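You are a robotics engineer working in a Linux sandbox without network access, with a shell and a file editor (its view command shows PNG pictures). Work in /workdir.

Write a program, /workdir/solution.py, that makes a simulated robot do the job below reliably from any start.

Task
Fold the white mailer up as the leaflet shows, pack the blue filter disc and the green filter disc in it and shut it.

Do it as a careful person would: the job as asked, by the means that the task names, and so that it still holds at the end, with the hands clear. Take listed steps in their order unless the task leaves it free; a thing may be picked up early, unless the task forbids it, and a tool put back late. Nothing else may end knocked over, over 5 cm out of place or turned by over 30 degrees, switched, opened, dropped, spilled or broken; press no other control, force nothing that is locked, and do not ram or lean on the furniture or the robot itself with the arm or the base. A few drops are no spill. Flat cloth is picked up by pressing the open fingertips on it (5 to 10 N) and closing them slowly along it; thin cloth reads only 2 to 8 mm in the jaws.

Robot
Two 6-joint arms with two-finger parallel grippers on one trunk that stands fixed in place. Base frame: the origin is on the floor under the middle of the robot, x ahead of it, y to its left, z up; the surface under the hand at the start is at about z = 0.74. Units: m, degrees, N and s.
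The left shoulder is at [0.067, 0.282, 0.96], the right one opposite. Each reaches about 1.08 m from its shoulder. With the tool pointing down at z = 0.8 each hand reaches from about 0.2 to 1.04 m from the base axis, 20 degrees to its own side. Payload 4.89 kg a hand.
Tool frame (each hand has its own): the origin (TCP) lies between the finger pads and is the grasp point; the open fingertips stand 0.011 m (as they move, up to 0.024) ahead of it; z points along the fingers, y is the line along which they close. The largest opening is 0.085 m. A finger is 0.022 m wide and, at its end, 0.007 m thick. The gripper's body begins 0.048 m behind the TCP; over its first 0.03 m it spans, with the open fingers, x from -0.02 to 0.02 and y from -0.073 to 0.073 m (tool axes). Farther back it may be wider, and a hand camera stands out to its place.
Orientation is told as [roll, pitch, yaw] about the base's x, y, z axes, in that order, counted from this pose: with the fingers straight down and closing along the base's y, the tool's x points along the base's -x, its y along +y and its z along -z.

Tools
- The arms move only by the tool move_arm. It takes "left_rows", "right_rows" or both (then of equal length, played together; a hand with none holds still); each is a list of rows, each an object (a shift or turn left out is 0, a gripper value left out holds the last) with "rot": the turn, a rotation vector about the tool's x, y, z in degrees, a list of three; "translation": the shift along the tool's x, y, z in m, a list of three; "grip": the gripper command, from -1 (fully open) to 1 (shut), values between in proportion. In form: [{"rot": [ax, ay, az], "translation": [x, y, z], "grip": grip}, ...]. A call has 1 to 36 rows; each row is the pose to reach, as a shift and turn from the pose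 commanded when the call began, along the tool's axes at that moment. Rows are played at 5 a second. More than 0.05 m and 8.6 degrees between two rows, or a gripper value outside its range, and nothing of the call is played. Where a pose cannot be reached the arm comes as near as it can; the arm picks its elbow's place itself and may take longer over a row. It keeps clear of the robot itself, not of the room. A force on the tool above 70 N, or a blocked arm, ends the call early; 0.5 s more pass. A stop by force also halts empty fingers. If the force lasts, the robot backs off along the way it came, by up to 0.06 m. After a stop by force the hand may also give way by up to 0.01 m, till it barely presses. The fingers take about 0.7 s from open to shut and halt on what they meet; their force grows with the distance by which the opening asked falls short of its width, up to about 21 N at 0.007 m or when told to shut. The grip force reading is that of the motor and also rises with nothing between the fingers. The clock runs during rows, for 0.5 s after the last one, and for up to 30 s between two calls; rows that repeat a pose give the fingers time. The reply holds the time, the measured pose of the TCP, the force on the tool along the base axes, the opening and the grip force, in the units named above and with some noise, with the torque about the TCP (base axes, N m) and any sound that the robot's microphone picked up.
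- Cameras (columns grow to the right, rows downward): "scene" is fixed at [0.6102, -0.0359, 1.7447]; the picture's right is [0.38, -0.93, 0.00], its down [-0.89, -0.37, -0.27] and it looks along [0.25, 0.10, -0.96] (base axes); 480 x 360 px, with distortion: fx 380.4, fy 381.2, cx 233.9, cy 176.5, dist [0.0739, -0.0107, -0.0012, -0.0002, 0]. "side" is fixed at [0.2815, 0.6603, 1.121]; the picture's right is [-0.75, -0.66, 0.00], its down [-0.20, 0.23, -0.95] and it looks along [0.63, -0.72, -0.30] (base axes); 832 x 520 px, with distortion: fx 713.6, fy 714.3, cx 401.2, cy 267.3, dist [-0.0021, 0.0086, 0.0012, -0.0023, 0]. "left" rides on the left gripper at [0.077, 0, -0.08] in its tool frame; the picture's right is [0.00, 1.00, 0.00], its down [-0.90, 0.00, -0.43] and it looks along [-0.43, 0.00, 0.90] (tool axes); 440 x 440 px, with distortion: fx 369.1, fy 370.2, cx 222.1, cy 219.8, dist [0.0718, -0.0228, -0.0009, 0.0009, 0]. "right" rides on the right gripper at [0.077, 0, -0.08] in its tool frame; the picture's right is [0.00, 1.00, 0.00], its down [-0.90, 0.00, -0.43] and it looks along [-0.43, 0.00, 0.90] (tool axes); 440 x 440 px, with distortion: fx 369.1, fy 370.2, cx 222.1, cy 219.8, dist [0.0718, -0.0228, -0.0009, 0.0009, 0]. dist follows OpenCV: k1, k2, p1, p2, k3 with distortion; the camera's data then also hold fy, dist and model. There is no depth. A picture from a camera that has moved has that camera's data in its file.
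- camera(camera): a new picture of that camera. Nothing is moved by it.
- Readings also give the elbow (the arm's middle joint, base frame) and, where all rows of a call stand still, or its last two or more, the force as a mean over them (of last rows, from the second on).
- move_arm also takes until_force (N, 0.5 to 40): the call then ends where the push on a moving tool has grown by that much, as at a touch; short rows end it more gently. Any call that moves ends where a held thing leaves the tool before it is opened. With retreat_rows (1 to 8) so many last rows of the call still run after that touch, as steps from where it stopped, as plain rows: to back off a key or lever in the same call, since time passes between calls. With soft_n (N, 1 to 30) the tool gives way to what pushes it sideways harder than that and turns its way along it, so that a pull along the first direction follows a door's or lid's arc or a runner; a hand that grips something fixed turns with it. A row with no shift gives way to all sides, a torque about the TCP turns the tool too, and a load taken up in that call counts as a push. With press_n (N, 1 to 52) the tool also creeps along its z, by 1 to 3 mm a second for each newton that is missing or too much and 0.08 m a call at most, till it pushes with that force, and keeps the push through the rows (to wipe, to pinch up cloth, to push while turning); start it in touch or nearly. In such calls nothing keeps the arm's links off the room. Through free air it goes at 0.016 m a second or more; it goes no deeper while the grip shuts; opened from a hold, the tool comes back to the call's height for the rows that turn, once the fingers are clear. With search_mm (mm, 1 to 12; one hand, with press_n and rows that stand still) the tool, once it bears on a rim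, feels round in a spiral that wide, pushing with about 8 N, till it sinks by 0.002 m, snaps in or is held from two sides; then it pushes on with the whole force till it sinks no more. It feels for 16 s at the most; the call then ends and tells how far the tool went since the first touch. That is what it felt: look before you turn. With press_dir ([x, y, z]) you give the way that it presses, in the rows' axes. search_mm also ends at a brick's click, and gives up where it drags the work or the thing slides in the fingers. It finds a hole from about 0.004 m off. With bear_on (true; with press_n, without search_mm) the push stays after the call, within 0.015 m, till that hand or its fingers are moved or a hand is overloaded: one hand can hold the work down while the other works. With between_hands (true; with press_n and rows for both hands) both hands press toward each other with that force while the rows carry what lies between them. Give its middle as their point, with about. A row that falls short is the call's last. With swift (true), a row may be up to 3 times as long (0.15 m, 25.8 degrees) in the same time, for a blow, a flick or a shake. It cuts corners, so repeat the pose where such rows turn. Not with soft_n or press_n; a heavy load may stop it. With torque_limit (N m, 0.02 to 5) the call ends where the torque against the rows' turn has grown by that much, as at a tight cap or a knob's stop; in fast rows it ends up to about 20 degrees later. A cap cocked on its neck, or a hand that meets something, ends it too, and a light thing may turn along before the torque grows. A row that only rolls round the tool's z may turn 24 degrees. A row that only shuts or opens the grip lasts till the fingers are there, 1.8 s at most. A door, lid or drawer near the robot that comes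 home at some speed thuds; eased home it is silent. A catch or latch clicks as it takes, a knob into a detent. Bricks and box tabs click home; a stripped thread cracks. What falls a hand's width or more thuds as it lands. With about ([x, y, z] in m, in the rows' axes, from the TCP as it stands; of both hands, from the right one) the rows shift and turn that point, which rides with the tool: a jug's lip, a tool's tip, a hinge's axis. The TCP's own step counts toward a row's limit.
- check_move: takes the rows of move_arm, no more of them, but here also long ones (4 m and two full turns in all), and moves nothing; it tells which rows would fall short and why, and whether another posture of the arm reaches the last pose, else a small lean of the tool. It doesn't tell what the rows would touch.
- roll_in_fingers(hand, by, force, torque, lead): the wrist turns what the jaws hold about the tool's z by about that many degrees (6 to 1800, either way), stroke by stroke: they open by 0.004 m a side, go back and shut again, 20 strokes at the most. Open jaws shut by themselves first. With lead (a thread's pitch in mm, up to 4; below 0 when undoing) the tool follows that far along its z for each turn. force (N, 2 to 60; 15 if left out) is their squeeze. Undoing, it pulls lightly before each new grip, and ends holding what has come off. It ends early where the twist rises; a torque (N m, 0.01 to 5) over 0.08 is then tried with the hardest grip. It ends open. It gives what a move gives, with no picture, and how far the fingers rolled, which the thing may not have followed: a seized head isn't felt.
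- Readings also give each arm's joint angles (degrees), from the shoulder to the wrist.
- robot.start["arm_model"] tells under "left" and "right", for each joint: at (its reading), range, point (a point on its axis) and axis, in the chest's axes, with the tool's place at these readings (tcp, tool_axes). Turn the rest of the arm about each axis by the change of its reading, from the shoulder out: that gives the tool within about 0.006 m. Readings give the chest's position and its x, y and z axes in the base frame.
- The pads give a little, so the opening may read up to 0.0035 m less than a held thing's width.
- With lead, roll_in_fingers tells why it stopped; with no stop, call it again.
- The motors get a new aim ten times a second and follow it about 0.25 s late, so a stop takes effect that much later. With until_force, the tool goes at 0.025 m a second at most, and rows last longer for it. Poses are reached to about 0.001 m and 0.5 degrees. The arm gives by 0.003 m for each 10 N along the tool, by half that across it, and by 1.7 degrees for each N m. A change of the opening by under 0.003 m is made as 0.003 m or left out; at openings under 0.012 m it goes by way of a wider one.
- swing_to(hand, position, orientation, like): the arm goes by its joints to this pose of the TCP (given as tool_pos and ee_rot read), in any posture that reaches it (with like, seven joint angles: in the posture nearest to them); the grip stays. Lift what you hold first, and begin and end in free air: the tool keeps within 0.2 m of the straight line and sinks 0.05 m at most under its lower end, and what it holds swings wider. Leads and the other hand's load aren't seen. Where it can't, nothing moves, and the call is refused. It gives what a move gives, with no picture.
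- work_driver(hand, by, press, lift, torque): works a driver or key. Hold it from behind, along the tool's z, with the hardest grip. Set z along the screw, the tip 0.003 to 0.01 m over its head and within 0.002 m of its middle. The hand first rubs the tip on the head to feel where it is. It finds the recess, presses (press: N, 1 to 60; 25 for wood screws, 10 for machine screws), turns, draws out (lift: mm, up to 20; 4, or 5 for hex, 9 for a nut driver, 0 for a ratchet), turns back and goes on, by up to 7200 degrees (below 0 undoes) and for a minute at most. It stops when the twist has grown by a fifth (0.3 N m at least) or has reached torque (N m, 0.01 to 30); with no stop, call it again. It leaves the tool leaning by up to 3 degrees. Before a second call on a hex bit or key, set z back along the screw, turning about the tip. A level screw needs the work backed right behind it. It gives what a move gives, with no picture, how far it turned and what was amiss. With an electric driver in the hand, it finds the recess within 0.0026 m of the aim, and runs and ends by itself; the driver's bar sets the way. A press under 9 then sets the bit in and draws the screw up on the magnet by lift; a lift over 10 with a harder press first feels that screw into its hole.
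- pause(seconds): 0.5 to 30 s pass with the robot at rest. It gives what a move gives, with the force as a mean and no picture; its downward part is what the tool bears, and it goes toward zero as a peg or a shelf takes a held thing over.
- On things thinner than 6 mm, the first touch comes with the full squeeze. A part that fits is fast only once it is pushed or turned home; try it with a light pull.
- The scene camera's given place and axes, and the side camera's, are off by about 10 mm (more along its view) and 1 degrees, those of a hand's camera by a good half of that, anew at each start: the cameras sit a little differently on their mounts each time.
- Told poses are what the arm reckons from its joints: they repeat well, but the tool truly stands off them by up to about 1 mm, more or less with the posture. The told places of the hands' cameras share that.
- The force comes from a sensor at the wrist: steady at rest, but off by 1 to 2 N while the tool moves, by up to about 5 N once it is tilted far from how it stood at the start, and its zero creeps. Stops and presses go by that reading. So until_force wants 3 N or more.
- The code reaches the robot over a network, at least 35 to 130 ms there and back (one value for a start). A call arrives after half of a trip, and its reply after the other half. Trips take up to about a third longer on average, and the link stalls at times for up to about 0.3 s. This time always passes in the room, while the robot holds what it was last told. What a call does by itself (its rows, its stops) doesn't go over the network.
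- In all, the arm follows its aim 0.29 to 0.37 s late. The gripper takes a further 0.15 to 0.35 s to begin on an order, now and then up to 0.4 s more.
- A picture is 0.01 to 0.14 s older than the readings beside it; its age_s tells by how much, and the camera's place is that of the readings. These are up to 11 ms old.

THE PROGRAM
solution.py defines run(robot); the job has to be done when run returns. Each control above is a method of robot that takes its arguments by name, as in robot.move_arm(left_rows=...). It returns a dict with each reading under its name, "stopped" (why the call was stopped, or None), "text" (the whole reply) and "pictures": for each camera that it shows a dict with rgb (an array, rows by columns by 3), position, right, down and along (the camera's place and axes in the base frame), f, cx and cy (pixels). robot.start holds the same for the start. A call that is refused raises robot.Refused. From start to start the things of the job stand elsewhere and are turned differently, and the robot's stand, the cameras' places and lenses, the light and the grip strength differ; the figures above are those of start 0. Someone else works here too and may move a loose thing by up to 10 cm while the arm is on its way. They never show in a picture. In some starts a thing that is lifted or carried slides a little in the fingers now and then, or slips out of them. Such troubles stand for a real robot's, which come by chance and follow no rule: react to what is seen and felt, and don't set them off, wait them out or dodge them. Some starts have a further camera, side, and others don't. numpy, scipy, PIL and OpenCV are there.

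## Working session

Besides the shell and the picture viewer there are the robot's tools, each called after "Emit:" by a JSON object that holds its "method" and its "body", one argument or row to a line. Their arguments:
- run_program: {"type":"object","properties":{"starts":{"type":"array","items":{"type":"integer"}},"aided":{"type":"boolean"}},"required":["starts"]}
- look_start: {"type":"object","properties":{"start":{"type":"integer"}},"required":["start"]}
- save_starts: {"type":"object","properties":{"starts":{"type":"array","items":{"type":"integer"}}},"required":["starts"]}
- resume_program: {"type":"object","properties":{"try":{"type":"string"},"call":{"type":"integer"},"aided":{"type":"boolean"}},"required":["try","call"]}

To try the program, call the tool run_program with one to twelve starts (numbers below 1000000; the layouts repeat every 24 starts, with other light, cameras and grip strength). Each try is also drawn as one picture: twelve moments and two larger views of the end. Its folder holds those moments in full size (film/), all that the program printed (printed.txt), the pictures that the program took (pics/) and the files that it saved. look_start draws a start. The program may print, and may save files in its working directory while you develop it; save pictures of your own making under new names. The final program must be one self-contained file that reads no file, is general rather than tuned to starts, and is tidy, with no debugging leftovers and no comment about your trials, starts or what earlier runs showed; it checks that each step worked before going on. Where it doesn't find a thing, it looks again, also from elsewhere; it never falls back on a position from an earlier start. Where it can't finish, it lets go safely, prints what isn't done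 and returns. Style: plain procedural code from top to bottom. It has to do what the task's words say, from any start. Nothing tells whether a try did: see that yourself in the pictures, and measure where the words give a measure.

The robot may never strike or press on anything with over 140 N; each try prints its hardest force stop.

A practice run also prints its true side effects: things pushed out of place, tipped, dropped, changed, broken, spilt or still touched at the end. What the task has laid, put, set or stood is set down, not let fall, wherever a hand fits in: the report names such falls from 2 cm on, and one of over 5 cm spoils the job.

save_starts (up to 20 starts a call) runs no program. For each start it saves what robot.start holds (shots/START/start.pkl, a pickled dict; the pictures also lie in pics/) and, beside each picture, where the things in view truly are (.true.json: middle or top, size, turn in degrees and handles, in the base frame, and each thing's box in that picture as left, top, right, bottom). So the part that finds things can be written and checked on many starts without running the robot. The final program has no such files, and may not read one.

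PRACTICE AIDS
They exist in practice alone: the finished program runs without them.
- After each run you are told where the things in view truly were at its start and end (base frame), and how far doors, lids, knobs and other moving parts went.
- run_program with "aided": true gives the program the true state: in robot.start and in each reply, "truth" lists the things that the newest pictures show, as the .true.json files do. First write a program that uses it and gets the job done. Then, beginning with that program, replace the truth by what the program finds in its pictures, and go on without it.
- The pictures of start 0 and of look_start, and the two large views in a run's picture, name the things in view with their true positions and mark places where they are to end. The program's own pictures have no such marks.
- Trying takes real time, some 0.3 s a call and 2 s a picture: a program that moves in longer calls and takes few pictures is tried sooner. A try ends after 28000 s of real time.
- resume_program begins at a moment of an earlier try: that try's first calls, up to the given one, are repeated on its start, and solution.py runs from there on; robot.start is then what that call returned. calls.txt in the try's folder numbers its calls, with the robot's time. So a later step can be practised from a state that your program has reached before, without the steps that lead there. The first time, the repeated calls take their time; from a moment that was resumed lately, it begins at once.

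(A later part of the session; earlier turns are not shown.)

```bash
cd /workdir/runs; sed -n '/STEP 1/,$p' 027_start4/log.txt | sed -e 's/LBE=9[0-9] LFE=9[0-9] //' | cut -c1-190 | awk '/STEP 3/{skip=1} /STEP 5/{skip=0} !skip' | head -75
```

```text
STEP 1 47.5
hold t=54 [165.    4.5   5.2] [ 2.5 -8.9 33.8] | [-0.   0.2  2. ] -91.0 0 BW=36 FW=41
under t=58 [-44.8 230.2  60.3] [-1.1  4.3  0.2] | [-0.   0.2  2. ] -91.0 0 BW=36 FW=41
130 t=61 [-44.5 -58.8 154.1] [-0.6  5.2  0.6] | [-0.   0.2  2. ] -91.0 0 FW=41 L=7
slid t=64 [-29.5  30.2  52.1] [0.1 2.5 2.3] | [-0.   0.2  2. ] -91.0 0 BW=123 FW=41
press t=68 [-29.6   6.1  34.8] [ 1.5  3.6 35.7] | [-0.9 -3.8  1. ] -90.0 0 BW=148 FW=41 LBE=-21 RBE=-21
press t=69 [-29.6   3.1  28.5] [ 1.   0.3 37.7] | [-0.9 -3.8  1. ] -90.0 0 BW=154 FW=41 LBE=-40 RBE=-40
press t=71 [-29.6   0.4  20.3] [ 1.9 -4.2 33.3] | [-0.9 -3.8  1. ] -90.0 0 BW=163 FW=41 LBE=-74 RBE=-74
pressed t=72 [-30.2   3.9  21.3] [ 1.  -1.4 37.8] | [-0.9 -3.8  1. ] -90.0 0 BW=161 FW=41 LBE=-77 RBE=-78
off t=75 [-170.5  109.3  109.9] [0.6 1.5 0.4] | [-0.9 -3.8  2. ] -90.0 0 BW=92 LBE=-38 RBE=-38
at [645.1  70.7 -90. ]
STEP 2 74.8
under t=79 [  45.9 -105.3   16.5] [-1.8  2.1 -0.1] | [-0.3 -0.1  2. ] -90.0 0 BW=92 FW=41 RBE=-38
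120 t=82 [ 45.2 -32.4  51.2] [-2.3 -0.3 -0.4] | [-0.3  0.9  2. ] -90.0 0 BW=92 FW=115 RBE=-38
press t=85 [45.3  2.4 37.6] [-5.3 -7.9 25.9] | [0.7 5.9 1. ] -92.0 0 BW=91 FW=147 LFE=-19 RBE=-38 RFE=-19
press t=87 [45.1  5.6 32.4] [-4.5 -5.5 32.7] | [0.7 5.9 1. ] -92.0 0 BW=91 FW=154 LBE=-38 LFE=-36 RBE=-38 RFE=-36
press t=88 [45.5  8.8 25.3] [-4.7  2.6 32.5] | [0.7 5.9 1. ] -92.0 0 BW=91 FW=163 LBE=-38 LFE=-73 RBE=-38 RFE=-73
pressed t=89 [45.4  6.2 24.3] [-2.6  8.5 29.4] | [0.7 5.9 1. ] -92.0 0 BW=91 FW=163 LBE=-38 LFE=-78 RBE=-38 RFE=-78
off t=92 [ -60.9 -119.3   98.7] [-1.4  2.7 -0.5] | [0.7 5.9 2. ] -92.0 0 BW=91 FW=92 LFE=-39 RBE=-38 RFE=-39
at [651.3  70.3 -91.6]
STEP 5 157.1
straddle t=164 [-80.1  -3.6   4.1] [-1.9 -6.6 30. ] | [0. 0. 1.] -92.0 0 BW=83 FW=84 LBE=86 LFE=87
sqb t=168 [66.6 63.  42.2] [ 2.2  3.  -0.2] | [0. 0. 1.] -92.0 0 BW=93 FW=84 LBE=86 LFE=87 RBE=90 RFE=87 RLW=5
sqf t=173 [ 66.2 -61.6  47.2] [ 2.8 -0.2 -0.9] | [0. 0. 1.] -92.0 0 BW=93 FW=92 LBE=86 LFE=87 RBE=90 RFE=87
off t=174 [130.1 -89.9  60.8] [2.  0.2 0.1] | [0. 0. 1.] -92.0 0 BW=93 FW=92 LBE=86 LFE=87 RFE=87
under t=178 [230.5 -34.6 -24.5] [ 0.8 -0.3 -0.5] | [-0.  1.  1.] -92.0 0 BW=93 FW=92 LBE=86 LFE=87
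up t=180 [228.  -25.6  21.5] [-0.4 -2.  -1.8] | [-0.  1.  2.] -91.0 0 BW=93 FW=92 LBE=86 LFE=87 RIW=5 ROW=20 RWT=6
90 t=182 [128.5 -24.4 111.4] [ 2.3 -0.9  0.5] | [-6.1  2.8 26. ] -90.0 17 BW=92 FW=91 LBE=87 LFE=93 LOW=17 RBE=90 RFE=88 RIW=-7 ROW=73 RWT=-6
45 t=185 [ 94.1 -15.1 103.3] [15.3 -5.8  9. ] | [-9.3  8.7 35. ] -87.0 24 BW=84 FW=90 LOW=24 RBE=98 RFE=115 RIW=-5 ROW=91 RWT=-6
90 t=187 [80.3 -7.7 71. ] [ 0.2 -0.1 -0.6] | [-7.7 19.7  5. ] -80.0 2 BW=83 FW=90 LBE=91 LFE=89 LOW=3 RBE=90 RFE=88 RIW=-4 ROW=66
120 t=189 [79.6 -4.1 56.2] [0.4 0.4 2.9] | [-6.7 19.8  1. ] -80.0 0 BW=83 FW=90 LBE=90 LFE=88 RBE=90 RFE=88 RIW=-4 ROW=69
140 t=190 [79.2 -0.7 37.1] [ 2.4 -2.1  6.8] | [-6.7 20.8  1. ] -79.0 0 BW=83 FW=90 LBE=90 LFE=89 RBE=90 RFE=88 RIW=-4 ROW=69
   NOTE ['stopped in row 4 (right hand): the held thing left the tool; the commanded pose is now the measured one']
hem t=194 [68.7  0.7 20.7] [7.9 0.9 0.8] | [-7.8 23.7  2. ] -76.0 1 BW=82 FW=79 LBE=93 LFE=87 LOW=2 RBE=93 RFE=92 RIW=-5 ROW=91
shut t=196 [79.9 -0.1 32.6] [ 4.7  3.3 -2.1] | [-7.8 22.7  7. ] -76.0 4 BW=82 FW=74 LBE=88 LFE=91 LOW=6 RBE=96 RFE=93 RIW=-6 ROW=91 RWT=-2
drag t=198 [81.9  0.7 20.8] [14.3  1.2 13.2] | [-7.8 23.7  1. ] -76.0 0 BW=82 FW=74 LBE=86 LFE=87 LOW=3 RBE=91 RFE=90 RIW=-5 ROW=90 RWT=-2
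0.0107
eased t=199 [81.7  1.1 21.5] [7.1 0.1 1.2] | [-8.8 23.7  2. ] -76.0 0 BW=82 FW=73 LBE=86 LFE=87 LOW=3 RBE=90 RFE=90 RIW=-5 ROW=90 RWT=-2
off t=204 [ 78.5 -23.4 100.6] [-0.9 -1.3 -0.2] | [-8.8 23.7  3. ] -76.0 1 BW=81 FW=74 LBE=86 LFE=88 LOW=5 RFE=87 RIW=-5 ROW=50
   NOTE ['stopped in row 1 (left hand): the held thing left the tool; the commanded pose is now the measured one']
at [675.6  78.1 -76. ]
STEP 6 208.9
straddle t=216 [78.6 -3.1  3.6] [ 0.1 -4.8 28.8] | [0.2 0.4 1. ] -76.0 0 BW=81 FW=74 LBE=86 LFE=87 RBE=90 RFE=87 RIW=-3 RLW=2 RWT=2
under t=219 [-231.1  -20.5  -23.7] [-1.5  2.5 -0.1] | [0.2 0.4 1. ] -76.0 0 BW=81 FW=74 LOW=5 RBE=90 RFE=87 RIW=-3 RLW=2 RWT=2
up t=221 [-227.3  -24.8   21.7] [-2.4  3.3 -1.4] | [0.2 0.4 1. ] -76.0 0 BW=81 FW=74 LIW=4 LOW=22 LWT=5 RBE=90 RFE=87 RIW=-3 RLW=2 RWT=2
90 t=224 [-128.4  -25.   109.1] [-2.1  2.6  0.5] | [0.2 0.4 1. ] -77.0 0 BW=81 FW=74 LFE=89 LIW=4 LOW=90 LWT=5 RBE=90 RFE=87 RIW=-3 RWT=2
45 t=226 [-90.9 -13.9 100.8] [-2.4  2.5  2. ] | [0.2 0.4 1. ] -77.0 0 BW=81 FW=74 LBE=106 LFE=99 LIW=13 LOW=93 LWT=32 RBE=90 RFE=87 RWT=2
90 t=227 [-79.9  -8.5  72.3] [-1.1  0.3  3. ] | [0.2 0.4 1. ] -77.0 0 BW=81 FW=75 LBE=103 LFE=101 LIW=24 LOW=92 LWT=65 RBE=90 RFE=87 RWT=2
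120 t=228 [-78.3  -4.9  55.2] [-0.3  0.2  4.3] | [0.2 0.4 1. ] -77.0 0 BW=81 FW=75 LBE=100 LFE=102 LIW=48 LOW=92 LWT=69 RBE=90 RFE=87 RWT=2
140 t=230 [-79.5   0.4  35.4] [0.2 0.6 1.9] | [0.2 0.4 1. ] -77.0 0 BW=81 FW=75 LIW=74 LOW=90 LWT=63 RBE=90 RFE=87 RWT=2
hem t=231 [-67.1  -0.4  20.7] [0.5 0.6 2. ] | [0.2 0.4 1. ] -77.0 0 BW=81 FW=75 LBE=89 LFE=91 LIW=91 LOW=89 LWT=60 RBE=90 RFE=87 RIW=-3 RWT=2
shut t=234 [-78.3  -0.4  30.2] [ 9.7 -0.1 -9. ] | [0.2 0.4 6. ] -76.0 3 BW=81 FW=75 LIW=121 LOW=90 LWT=58 RBE=90 RFE=87 ROW=3 RWT=2
drag t=236 [-79.9  -0.1  21.2] [-2.7 -4.9 16.5] | [0.4 1.3 1. ] -77.0 0 BW=81 FW=76 LIW=121 LOW=90 LWT=58 RBE=90 RFE=87 RWT=2
0.0092
eased t=237 [-80.    0.   21.2] [ 0.8 -1.6  1.8] | [0.4 1.3 1. ] -77.0 0 BW=81 FW=76 LIW=121 LOW=90 LWT=58 RBE=90 RFE=87 RWT=2
   NOTE ['stopped in row 1 (right hand): the held thing left the tool; the commanded pose is now the measured one']
pushed t=244 [-80.    0.1  20.9] [-0.5 -0.1  4.2] | [0.2 1.5 1. ] -76.0 0 BW=81 FW=77 LIW=121 LOW=90 LWT=58 RFE=87 RIW=-3 RWT=2
at [698.  135.3 -76. ]
STEP 7 244.3
behind t=248 [116.9 112.5 118.4] [13.8 -0.2  6.2] | [-3.1  2.8  2. ] -74.0 0 BW=81 FW=78 LIW=121 LOW=90 LWT=58 RBE=90 RLW=10 RWT=2
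60 t=251 [ 93.2  46.9 115.4] [3.6 0.8 0.3] | [ 0.1 -1.1  2. ] -77.0 0 BW=81 FW=78 LIW=121 LOW=90 LWT=58 L=7 RBE=90 RLW=72 RWT=2
135 t=253 [ 42.   54.9 116.2] [ 3.7 -1.1  0.6] | [ 0.3 -0.1  2. ] -76.0 0 BW=81 FW=78 LIW=121 LOW=90 LWT=59 L=-2 RBE=90 RLW=118
hem t=255 [ 40.3  50.1 114. ] [-3.1 -3.5  0.1] | [2.5 0.4 2. ] -76.0 0 BW=81 FW=78 LIW=120 LOW=90 LWT=59 L=-2 RBE=90 RLW=117
0.0551
off t=259 [190.5  44.7 150.5] [ 2.4 -0.3 -0.1] | [ 0.3 -0.1  2. ] -76.0 0 BW=81 FW=79 LIW=120 LOW=90 LWT=60 RIW=-3 RLW=64 RWT=2
off t=263 [-80.2 -22.1 100.1] [-0.2  0.4 -0.3] | [-31.9 -22.   37. ] -77.0 23 BW=81 FW=79 LBE=88 LFE=88 LIW=90 LOW=85 LWT=40 RBE=89 RFE=87 RLW=64
at [670.1 159.3 -75.8]
STEP 8 262.8
pinch t=271 [80.   7.6 31.9] [-0.7 -0.6  3. ] | [-0.4 -3.1  2. ] -76.0 0 FW=79 LFE=87 LIW=72 LWT=34 RBE=89 RFE=89 RIW=-3 RLW=64 ROW=20
0.0033
at t=277 [-44.3  59.2 204.4] [-0.1  5.2  0.4] | [-0.4 -3.1  2. ] -76.0 0 BW=81 FW=79 LIW=72 RBE=90 RFE=90 RIW=-3 RLW=64 ROW=20
pinch t=278 [-46.   59.1 203.2] [ 0.6  5.7 -0.1] | [-0.4 -3.1  2. ] -76.0 0 BW=81 FW=79 LIW=72 L=6 RBE=90 RFE=90 RIW=-3 RLW=64 ROW=20
0.01
bent t=283 [-44.5  23.9 141.5] [0.6 5.  0.2] | [-2.1 -1.6  3. ] -77.0 1 BW=82 FW=79 LIW=72 LLW=-5 L=7 RBE=88 RFE=88 RIW=-3 RLW=64 ROW=20 TF=121
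   NOTE ['stopped in row 6 (left hand): the held thing left the tool; the commanded pose is now the measured one']
```

```bash
cd /workdir/runs; sed -n '/STEP 5/,/STEP 7/p' 027_start22/log.txt | sed -e 's/LBE=9[0-9] LFE=9[0-9] //' | cut -c1-190 | head -55
```

```text
STEP 5 162.4
straddle t=169 [-79.9  -4.1   3.4] [ 0.  -6.5 30. ] | [ 0.  -0.3  1. ] -91.0 0 BW=82 FW=84 LBE=86 LFE=87
sqb t=173 [66.5 62.  41.6] [0.9 0.2 0.4] | [ 0.  -0.3  1. ] -91.0 0 BW=93 FW=84 LBE=86 LFE=87 RBE=86 RFE=86 RLW=4
sqf t=178 [ 66.2 -62.   48.7] [ 1.  -2.   0.3] | [-0.   0.7  1. ] -91.0 0 BW=92 FW=93 LBE=86 LFE=87 RBE=86 RFE=86
off t=179 [129.8 -90.3  59.2] [ 0.7 -0.6  0.2] | [-0.   0.7  1. ] -91.0 0 BW=92 FW=93 LBE=86 LFE=87 RFE=86
under t=183 [231.2 -37.4 -23.8] [-0.7 -2.   0.5] | [-0.   0.7  1. ] -91.0 0 BW=92 FW=93 LBE=85 LFE=87
up t=185 [228.1 -25.5  22. ] [ 0.1 -3.9 -0.5] | [-0.   0.7  1. ] -91.0 0 BW=91 FW=92 LBE=85 LFE=87 RIW=5 ROW=21 RWT=6
90 t=187 [128.6 -24.1 109.7] [ 0.  -1.2  0.4] | [-0.   1.7  1. ] -90.0 0 BW=90 FW=91 LBE=85 LFE=87 RFE=89 RIW=4 ROW=90 RWT=5
45 t=189 [ 90.7 -14.2  99.8] [ 1.2 -1.9  0.8] | [-0.   1.7  1. ] -90.0 0 BW=90 FW=91 LBE=85 LFE=87 RBE=90 RFE=90 RIW=12 ROW=90 RWT=36
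90 t=190 [80.3 -7.9 72.5] [ 1.1 -1.3  2.2] | [-0.   1.7  1. ] -90.0 0 BW=90 FW=91 LBE=85 LFE=87 RBE=90 RFE=90 RIW=12 ROW=90 RWT=76
120 t=192 [78.8 -5.1 55.2] [ 0.1 -0.7  2. ] | [-0.   1.7  1. ] -90.0 0 BW=90 FW=91 LBE=85 LFE=87 RBE=90 RFE=90 RIW=11 ROW=90 RWT=99
140 t=193 [78.9  0.  36.1] [-0.9 -1.5  2.7] | [-0.   1.7  1. ] -90.0 0 BW=90 FW=91 LBE=85 LFE=87 RBE=90 RFE=90 RIW=32 ROW=90 RWT=99
hem t=195 [66.5  0.  20.7] [-0.8 -0.   1.2] | [-0.   1.7  1. ] -90.0 0 BW=90 FW=91 LBE=85 LFE=87 RBE=90 RFE=90 RIW=50 ROW=90 RWT=99
shut t=197 [78.8 -0.4 29.3] [-6.9 -0.5 -8.8] | [-0.   1.7  5. ] -90.0 2 BW=90 FW=91 LBE=85 LFE=86 LOW=2 RBE=90 RFE=90 RIW=110 ROW=90 RWT=70
drag t=199 [79.8 -0.5 23.6] [ 3.5 -8.6 22.2] | [-0.   1.7  1. ] -90.0 0 BW=90 FW=91 LBE=85 LFE=86 RBE=90 RFE=90 RIW=109 ROW=90 RWT=71
0.0092
eased t=200 [79.8 -0.5 23.6] [-0.2 -0.5  1.2] | [-0.   1.7  1. ] -90.0 0 BW=90 FW=91 LBE=85 LFE=86 RBE=90 RFE=90 RIW=109 ROW=90 RWT=71
off t=204 [ 80.  -21.8  99.4] [ 0.  -0.8  0.2] | [-0.   1.7  1. ] -90.0 0 BW=90 FW=91 LBE=85 LFE=86 RFE=90 RIW=103 ROW=90 RWT=76
   NOTE ['stopped in row 1 (left hand): the held thing left the tool; the commanded pose is now the measured one']
at [603.2  70.  -90.5]
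STEP 6 207.3
straddle t=213 [75.4 -3.   0.6] [-5.2 -5.5 30.6] | [ 0.1 -0.2  1. ] -90.0 0 BW=90 FW=91 LBE=85 LFE=86 RBE=90 RFE=90 RIW=102 ROW=90 RWT=77
under t=216 [-230.9  -45.4  -23.6] [-0.5  0.9 -0.2] | [ 0.1 -0.2  1. ] -90.0 0 BW=90 FW=91 RBE=90 RFE=90 RIW=102 ROW=90 RWT=77
up t=219 [-228.1  -25.5   21.8] [-0.7  1.1 -0.6] | [7.  5.9 2. ] -96.0 0 BW=90 FW=91 LIW=4 LOW=14 LWT=5 RBE=90 RFE=90 RIW=102 ROW=90 RWT=77
90 t=221 [-128.9  -25.2  110.5] [-1.1  1.6 -0.7] | [9.  8.9 1. ] -98.0 0 BW=90 FW=91 LFE=89 LIW=5 LOW=83 LWT=6 RBE=90 RFE=90 RIW=102 ROW=90 RWT=78
45 t=223 [-91.  -14.6  99.9] [-2.8 -0.8  0.3] | [ 9.9 16.9  2. ] -104.0 0 BW=90 FW=91 LFE=90 LIW=13 LOW=90 LWT=17 RBE=90 RFE=90 RIW=102 ROW=90 RWT=78
90 t=225 [-79.4  -8.   73.1] [-1.4 -2.7  2.7] | [ 9.9 18.9  1. ] -105.0 0 BW=90 FW=91 LIW=14 LOW=90 LWT=26 RBE=90 RFE=90 RIW=102 ROW=90 RWT=78
120 t=227 [-79.6  -4.6  55.1] [0.5 0.  3.7] | [ 9.9 19.9  1. ] -106.0 0 BW=90 FW=91 LBE=86 LFE=87 LOW=47 LWT=8 RBE=90 RFE=90 RIW=102 ROW=90 RWT=78
140 t=228 [-77.3  -0.4  37.5] [ 3.2 -0.2  6.1] | [ 9.9 19.9  1. ] -106.0 0 BW=90 FW=90 LBE=86 LFE=87 LOW=44 LWT=8 RBE=90 RFE=90 RIW=101 ROW=90 RWT=78
hem t=230 [-66.9   0.3  25.6] [ 3.2 -2.1 16.1] | [ 9.9 19.9  1. ] -106.0 0 BW=90 FW=87 LBE=86 LFE=102 LOW=43 LWT=8 RBE=90 RFE=89 RIW=101 ROW=90 RWT=78
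   NOTE ['stopped in row 8 (left hand): the held thing left the tool; the commanded pose is now the measured one']
shut t=233 [-80.   -0.3  33.9] [-1.9  0.4 -1.5] | [ 9.9 18.9  2. ] -106.0 1 BW=90 FW=84 LBE=86 LFE=87 LOW=43 LWT=8 RBE=90 RFE=89 RIW=101 ROW=90 RWT=78
drag t=235 [-80.2   2.2  27.3] [-7.5  0.3 30.4] | [ 9.9 18.9  2. ] -106.0 0 BW=90 FW=88 LBE=86 LFE=89 LOW=43 LWT=8 RBE=90 RFE=90 RIW=101 ROW=90 RWT=78
0.0352
eased t=236 [-80.1   2.3  27.6] [-1.   0.5  0.5] | [ 9.9 18.9  1. ] -106.0 0 BW=90 FW=88 LBE=86 LFE=89 LOW=43 LWT=8 RBE=90 RFE=90 RIW=101 ROW=90 RWT=78
   NOTE ['stopped in row 1 (right hand): the held thing left the tool; the commanded pose is now the measured one']
   NOTE ['stopped in row 3 (left hand): the held thing left the tool; the commanded pose is now the measured one']
pushed t=244 [-80.1   2.1  25.5] [0.6 0.8 0.8] | [ 32.9 -17.3   1. ] -120.0 0 BW=88 FW=91 LBE=85 LFE=86 LOW=43 LWT=8 RBE=89 ROW=90 RWT=79
at [ 620.    87.4 -119.5]
STEP 7 243.5
```

```bash
cd /workdir/runs; cat 026_start4/log.txt | cut -c1-200; for r in 022 023 024 025; do echo == $r; cat ${r}_start4/log.txt | sed -e 's/LBE=9[0-9] LFE=9[0-9] //' | cut -c1-170 | tail -16; done
```

```text
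22 36 [67.3 -0.4 22.4] [-0.7 -0.1  1.1] [90, 98, 51] 0.0359 0.6
22 30 [69.6  0.6 21.6] [-0.8  0.3  1.2] [90, 98, 56] 0.0303 0.4
24 24 [73.7 -0.2 24.2] [-0.9 -0.1  0.8] [89, 92, 70] 0.0244 0.8
27 19 [74.8 -0.5 26.3] [-3.  -0.7 -0.6] [89, 90, 75] 0.0211 10.0
   NOTE ['stopped in row 1 (right hand): the held thing left the tool; the commanded pose is now the measured one']
   NOTE ['stopped in row 1 (right hand): the held thing left the tool; the commanded pose is now the measured one']
30 14 [78.7 -0.1 30.1] [ 0.3 -1.3 -0.2] [90, 70, 109] 0.0152 0.0
32 8 [80.1 -0.2 31.2] [ 1.3 -2.2 -0.5] [90, 71, 109] 0.0092 16.3
29 8 [80.2 -0.1 31.1] [-2.3 -2.4  2.9] [90, 71, 109] 0.0092 16.1
26 8 [80.2 -0.1 31.1] [-3.5 -5.5 12.7] [90, 71, 109] 0.0092 16.3
   NOTE ['heard: click']
   SOUND heard click
23 8 [80.5  0.3 28.1] [-2.9 -4.2 23.7] [90, 85, 96] 0.0096 17.7
19 8 [80.4  1.4 20.5] [-5.1 -2.  24.6] [90, 88, 92] 0.0096 18.5
15 8 [80.5  1.1 15.1] [-6.8  1.3 23.3] [90, 89, 91] 0.0096 18.1
open t=219 [84.2 -2.3  4. ] [ 0.1 -0.5  3.9] | [0.6 0.6 1. ] -90.0 0 BW=88 FW=89 LBE=90 LFE=93 RBE=89 RFE=89 RIW=91 ROW=90 RWT=89
off t=221 [ 79.  -20.1  99.5] [ 0.2 -0.8  0. ] | [0.6 0.6 1. ] -90.0 0 BW=88 FW=89 LBE=90 LFE=93 RBE=89 RFE=89 RIW=91 ROW=90 RWT=89
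== 022
start | [ 0.  -0.2  1. ] -91.0 0 BW=80 FW=80 RBE=90 RFE=90 RIW=114 ROW=90 RWT=66
down 22 t=187 [80.1 -0.7 23.9] [-2.4 -3.   0.6] | [ 0.  -0.2  1. ] -91.0 0 BW=80 FW=80 RBE=90 RFE=90 RIW=115 ROW=90 RWT=65
0.0092 4.9
down 20 t=188 [80.   0.8 22.3] [-1.3 -5.1  6. ] | [ 0.  -0.2  1. ] -91.0 0 BW=80 FW=80 RBE=90 RFE=90 RIW=115 ROW=90 RWT=65
0.0092 5.6
down 18 t=189 [80.2  1.3 19.6] [-0.6 -0.8  8.1] | [ 0.  -0.2  1. ] -91.0 0 BW=80 FW=80 RBE=90 RFE=90 RIW=115 ROW=90 RWT=65
0.0092 6.4
down 16 t=190 [79.9  0.8 16.2] [-0.2  0.3  8.1] | [ 0.  -0.2  1. ] -91.0 0 BW=80 FW=80 RBE=90 RFE=90 RIW=115 ROW=90 RWT=64
0.0092 6.5
down 13 t=191 [80.   0.1 13.2] [-1.9  2.3  8.4] | [ 0.  -0.2  1. ] -91.0 0 BW=80 FW=80 RBE=90 RFE=90 RIW=115 ROW=90 RWT=65
0.0092 6.4
down 10 t=192 [80.1 -0.6 10. ] [-0.8  0.7  8.6] | [ 0.  -0.2  1. ] -91.0 0 BW=80 FW=80 RBE=90 RFE=90 RIW=116 ROW=90 RWT=64
0.0092 5.7
open t=193 [79.8 -1.6  6.8] [-1.4 -0.2  0.8] | [ 0.  -0.2  1. ] -91.0 0 BW=80 FW=80 RBE=89 RFE=89 RIW=104 ROW=89 RWT=62
off t=195 [ 80.7 -19.7 100.3] [-0.4 -0.6 -1.1] | [ 0.  -0.2  1. ] -91.0 0 BW=80 FW=80 RBE=86 RFE=86 RIW=68 ROW=50 RWT=41
== 023
shut t=188 [80.1 -0.8 24.1] [-2.7 -2.1  0. ] | [ 0.  -0.2  1. ] -91.0 0 BW=80 FW=80 RBE=90 RFE=90 RIW=115 ROW=90 RWT=65
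0.0092 32.8
down 21 t=188 [80.1 -0.5 24.1] [-0.9 -8.1  3.4] | [ 0.  -0.2  1. ] -91.0 0 BW=80 FW=80 RBE=90 RFE=90 RIW=115 ROW=90 RWT=65
0.0092 33.4
down 18 t=189 [80.1 -0.3 24.1] [  1.6 -11.5  16. ] | [ 0.  -0.2  1. ] -91.0 0 BW=80 FW=80 RBE=90 RFE=90 RIW=115 ROW=90 RWT=65
0.0092 32.5
down 15 t=190 [79.8 -0.1 24.1] [  4.7 -15.7  35.8] | [ 0.  -0.2  1. ] -91.0 0 BW=80 FW=80 RBE=90 RFE=90 RIW=114 ROW=90 RWT=65
0.0092 32.8
down 12 t=191 [79.9  2.6 16.3] [  6.5 -11.9  42.7] | [-0.   0.8  1. ] -91.0 0 BW=80 FW=80 RBE=90 RFE=90 RIW=114 ROW=90 RWT=66
0.0096 32.6
down 8 t=192 [80.   3.7  8.3] [ 4.  -3.4 41.5] | [-0.   0.8  1. ] -91.0 0 BW=80 FW=80 RBE=90 RFE=90 RIW=111 ROW=90 RWT=69
0.0096 32.6
down 5 t=193 [80.   3.4  7. ] [ 4.6  4.9 43.9] | [-0.   0.8  1. ] -91.0 0 BW=81 FW=81 RBE=90 RFE=90 RIW=110 ROW=90 RWT=71
0.0096 32.7
open t=194 [79.7 -1.1  1.8] [-0.5 11.1 22.3] | [-0.   0.8  1. ] -91.0 0 BW=81 FW=81 RBE=90 RFE=90 RIW=106 ROW=90 RWT=68
off t=196 [ 80.5 -25.5  87.1] [ 0.  -0.7 -0.3] | [-0.   0.8  1. ] -91.0 0 BW=81 FW=81 RBE=86 RFE=86 RIW=67 ROW=50 RWT=41
== 024
up t=191 [192.5 -25.7  22. ] [ 0.1 -2.1 -1.8] | [0.3 1.3 1. ] -91.0 0 BW=89 FW=88 RFE=93 RIW=6 ROW=20 RWT=7
90 t=194 [ 92.3 -24.2 109.9] [ 0.9 -0.3 -1.1] | [0.3 1.3 1. ] -91.0 0 BW=89 FW=88 RFE=93 RIW=4 ROW=89 RWT=5
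45 t=196 [ 54.8 -14.4 104.5] [ 0.3 -0.3  0.9] | [0.3 1.3 1. ] -91.0 0 BW=89 FW=88 RFE=93 RIW=12 ROW=90 RWT=36
90 t=197 [60.4 -7.9 71.8] [-0.7 -0.9  2.2] | [0.3 2.3 1. ] -91.0 0 FW=88 RBE=90 RFE=93 RIW=10 ROW=84 RWT=86
120 t=200 [69.2 -6.5 63.5] [-1.8 -7.4 17.9] | [0.3 2.3 1. ] -91.0 0 BW=89 FW=88 RBE=88 RFE=88 RIW=35 ROW=73 RWT=77
   NOTE ['stopped in row 4 (right hand): the held thing left the tool; the commanded pose is now the measured one']
140 t=204 [69.  -2.4 44.4] [ -7.1 -12.8  19.3] | [0.3 3.3 1. ] -90.0 0 BW=89 FW=88 RBE=91 RFE=91 RIW=112 ROW=81 RWT=11
hem t=205 [71.9  1.6 39.7] [-25.9  -5.6  24.7] | [6.2 6.4 1. ] -89.0 0 BW=89 FW=88 RBE=89 RFE=89 RIW=120 ROW=82 RWT=4
hem t=206 [77.1  1.5 37.5] [-33.6  -3.1  33.2] | [12.2  6.5  1. ] -90.0 0 BW=89 FW=88 RBE=89 RFE=89 RIW=122 ROW=83 RWT=3
hem t=207 [78.2  1.6 35.8] [-36.9  -1.1  41.9] | [13.2  6.6  1. ] -90.0 0 BW=89 FW=88 RBE=89 RFE=89 RIW=124 ROW=84 RWT=3
   NOTE ['stopped in row 1 (right hand): the held thing left the tool; the commanded pose is now the measured one']
hem t=210 [81.  -1.3 20.5] [ 3.3  0.6 -4.6] | [2.2 6.4 9. ] -91.0 5 BW=90 FW=88 LBE=90 LFE=74 LOW=5 RBE=90 RFE=90 RIW=120 ROW=90 RWT=60
hem t=211 [80.2  0.  21.2] [ 2.8 -0.6 -6.9] | [ 2.2  7.4 10. ] -91.0 5 BW=90 FW=88 LBE=90 LFE=74 LOW=4 RBE=90 RFE=90 RIW=120 ROW=90 RWT=59
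hem t=212 [79.7  1.  17.3] [ 4.3 -0.3 -4.6] | [1.2 7.4 8. ] -90.0 4 BW=90 FW=88 LBE=90 LFE=74 LOW=4 RBE=90 RFE=90 RIW=120 ROW=90 RWT=60
off t=215 [ 80.6 -20.  100. ] [-0.4 -0.5 -0.7] | [3.2 5.4 1. ] -91.0 0 BW=89 FW=88 LBE=90 LFE=75 RFE=89 RIW=71 ROW=51 RWT=31
end | [3.2 5.4 1. ] -91.0 0 BW=89 FW=88 LBE=90 LFE=75 RFE=89 RIW=71 ROW=51 RWT=31
== 025
under t=189 [230.7 -36.3 -24.7] [-0.2 -0.6 -0.8] | [0.3 0.3 1. ] -91.0 0 BW=85 FW=88 LBE=90 LFE=93
up t=191 [228.4 -25.6  22.6] [-0.2 -1.5 -2.2] | [0.3 1.3 2. ] -91.0 0 BW=85 FW=88 RIW=6 ROW=20 RWT=7
90 t=194 [128.1 -24.3 110. ] [ 0.5 -0.6 -1. ] | [-0.7  1.3  1. ] -91.0 0 BW=85 FW=88 RFE=93 RIW=4 ROW=89 RWT=5
45 t=195 [ 91.1 -13.8 100. ] [ 1.4 -0.8  0.8] | [-0.7  1.3  1. ] -91.0 0 BW=85 FW=88 RBE=92 RFE=93 RIW=12 ROW=90 RWT=36
90 t=197 [79.7 -8.3 71.4] [ 1.4 -0.8  1.2] | [-0.7  1.3  1. ] -91.0 0 BW=85 FW=88 RBE=91 RFE=93 RIW=11 ROW=90 RWT=80
120 t=198 [79.3 -4.8 56.1] [-1.3 -0.1  2.2] | [-0.7  1.3  1. ] -91.0 0 BW=85 FW=88 RBE=91 RFE=93 RIW=13 ROW=90 RWT=97
140 t=199 [79.1 -0.2 35.5] [-1.6 -2.2  1.7] | [-0.7  1.3  1. ] -91.0 0 BW=86 FW=88 RBE=90 RFE=93 RIW=35 ROW=90 RWT=98
hem t=201 [79.4  0.  32.3] [-2.  -1.3 -0.8] | [-0.7  1.3  1. ] -91.0 0 BW=86 FW=88 RBE=90 RFE=92 RIW=49 ROW=90 RWT=98
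hem t=202 [79.4  0.3 32. ] [-4.2 -1.1  1.2] | [0.3 1.3 1. ] -91.0 0 BW=86 FW=88 RBE=89 RFE=89 RIW=64 ROW=89 RWT=98
hem t=204 [76.3 -0.1 31.5] [-14.3   0.6   5. ] | [1.3 1.4 1. ] -91.0 0 BW=86 FW=88 RBE=89 RFE=89 RIW=66 ROW=89 RWT=96
hem t=205 [77.   0.1 31.5] [-17.6  -1.8  12.8] | [2.3 1.4 1. ] -91.0 0 BW=86 FW=88 RBE=89 RFE=89 RIW=68 ROW=89 RWT=95
hem t=206 [77.3  0.2 31.5] [-22.1  -4.2  29.2] | [2.3 2.4 1. ] -91.0 0 BW=86 FW=88 RBE=89 RFE=89 RIW=69 ROW=89 RWT=94
hem t=207 [77.5  0.2 31.3] [-25.5  -7.   60.2] | [2.3 2.4 1. ] -91.0 0 BW=86 FW=88 RBE=89 RFE=89 RIW=70 ROW=89 RWT=93
   NOTE ['stopped in row 2 (right hand): the force on the tool passed its limit at 74 N (the readings are from after the stop); the commanded pose is now the me']
off t=210 [ 79.5 -20.4 100.6] [-0.6 -0.1  0. ] | [6.3 1.4 1. ] -91.0 0 BW=85 FW=88 RFE=89 RIW=38 ROW=51 RWT=56
end | [6.3 1.4 1. ] -91.0 0 BW=85 FW=88 RBE=88 RFE=89 RIW=38 ROW=51 RWT=56
```

```bash
cd /workdir/runs/027_start4; ls film pics | head -40; grep -n "" calls.txt | sed -n 88,104p | cut -c1-200
```

```text
film:
00_0s.png
01_18s.png
02_41s.png
03_61s.png
04_82s.png
05_102s.png
06_142s.png
07_178s.png
08_209s.png
09_258s.png
10_306s.png
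11_347s.png

pics:
000_left.json
000_left.png
000_right.json
000_right.png
000_scene.json
000_scene.png
000_side.json
000_side.png
006_scene.json
006_scene.png
012_scene.json
012_scene.png
031_scene.json
031_scene.png
048_scene.json
048_scene.png
062_scene.json
062_scene.png
077_scene.json
077_scene.png
092_scene.json
092_scene.png
123_scene.json
123_scene.png
145_scene.json
88:88 192.1 s move_arm
89:89 193.8 s move_arm
90:90 196.1 s move_arm
91:91 198.4 s move_arm
92:92 199.3 s move_arm
93:93 201.8 s move_arm
94:94 203.6 s move_arm
95:95 205.1 s move_arm
96:96 206.6 s move_arm
97:97 208.9 s move_arm
98:98 209.0 s camera
99:99 211.8 s move_arm
100:100 212.8 s move_arm
101:101 215.9 s move_arm
102:102 218.8 s move_arm
103:103 220.7 s move_arm
104:104 223.9 s move_arm
```

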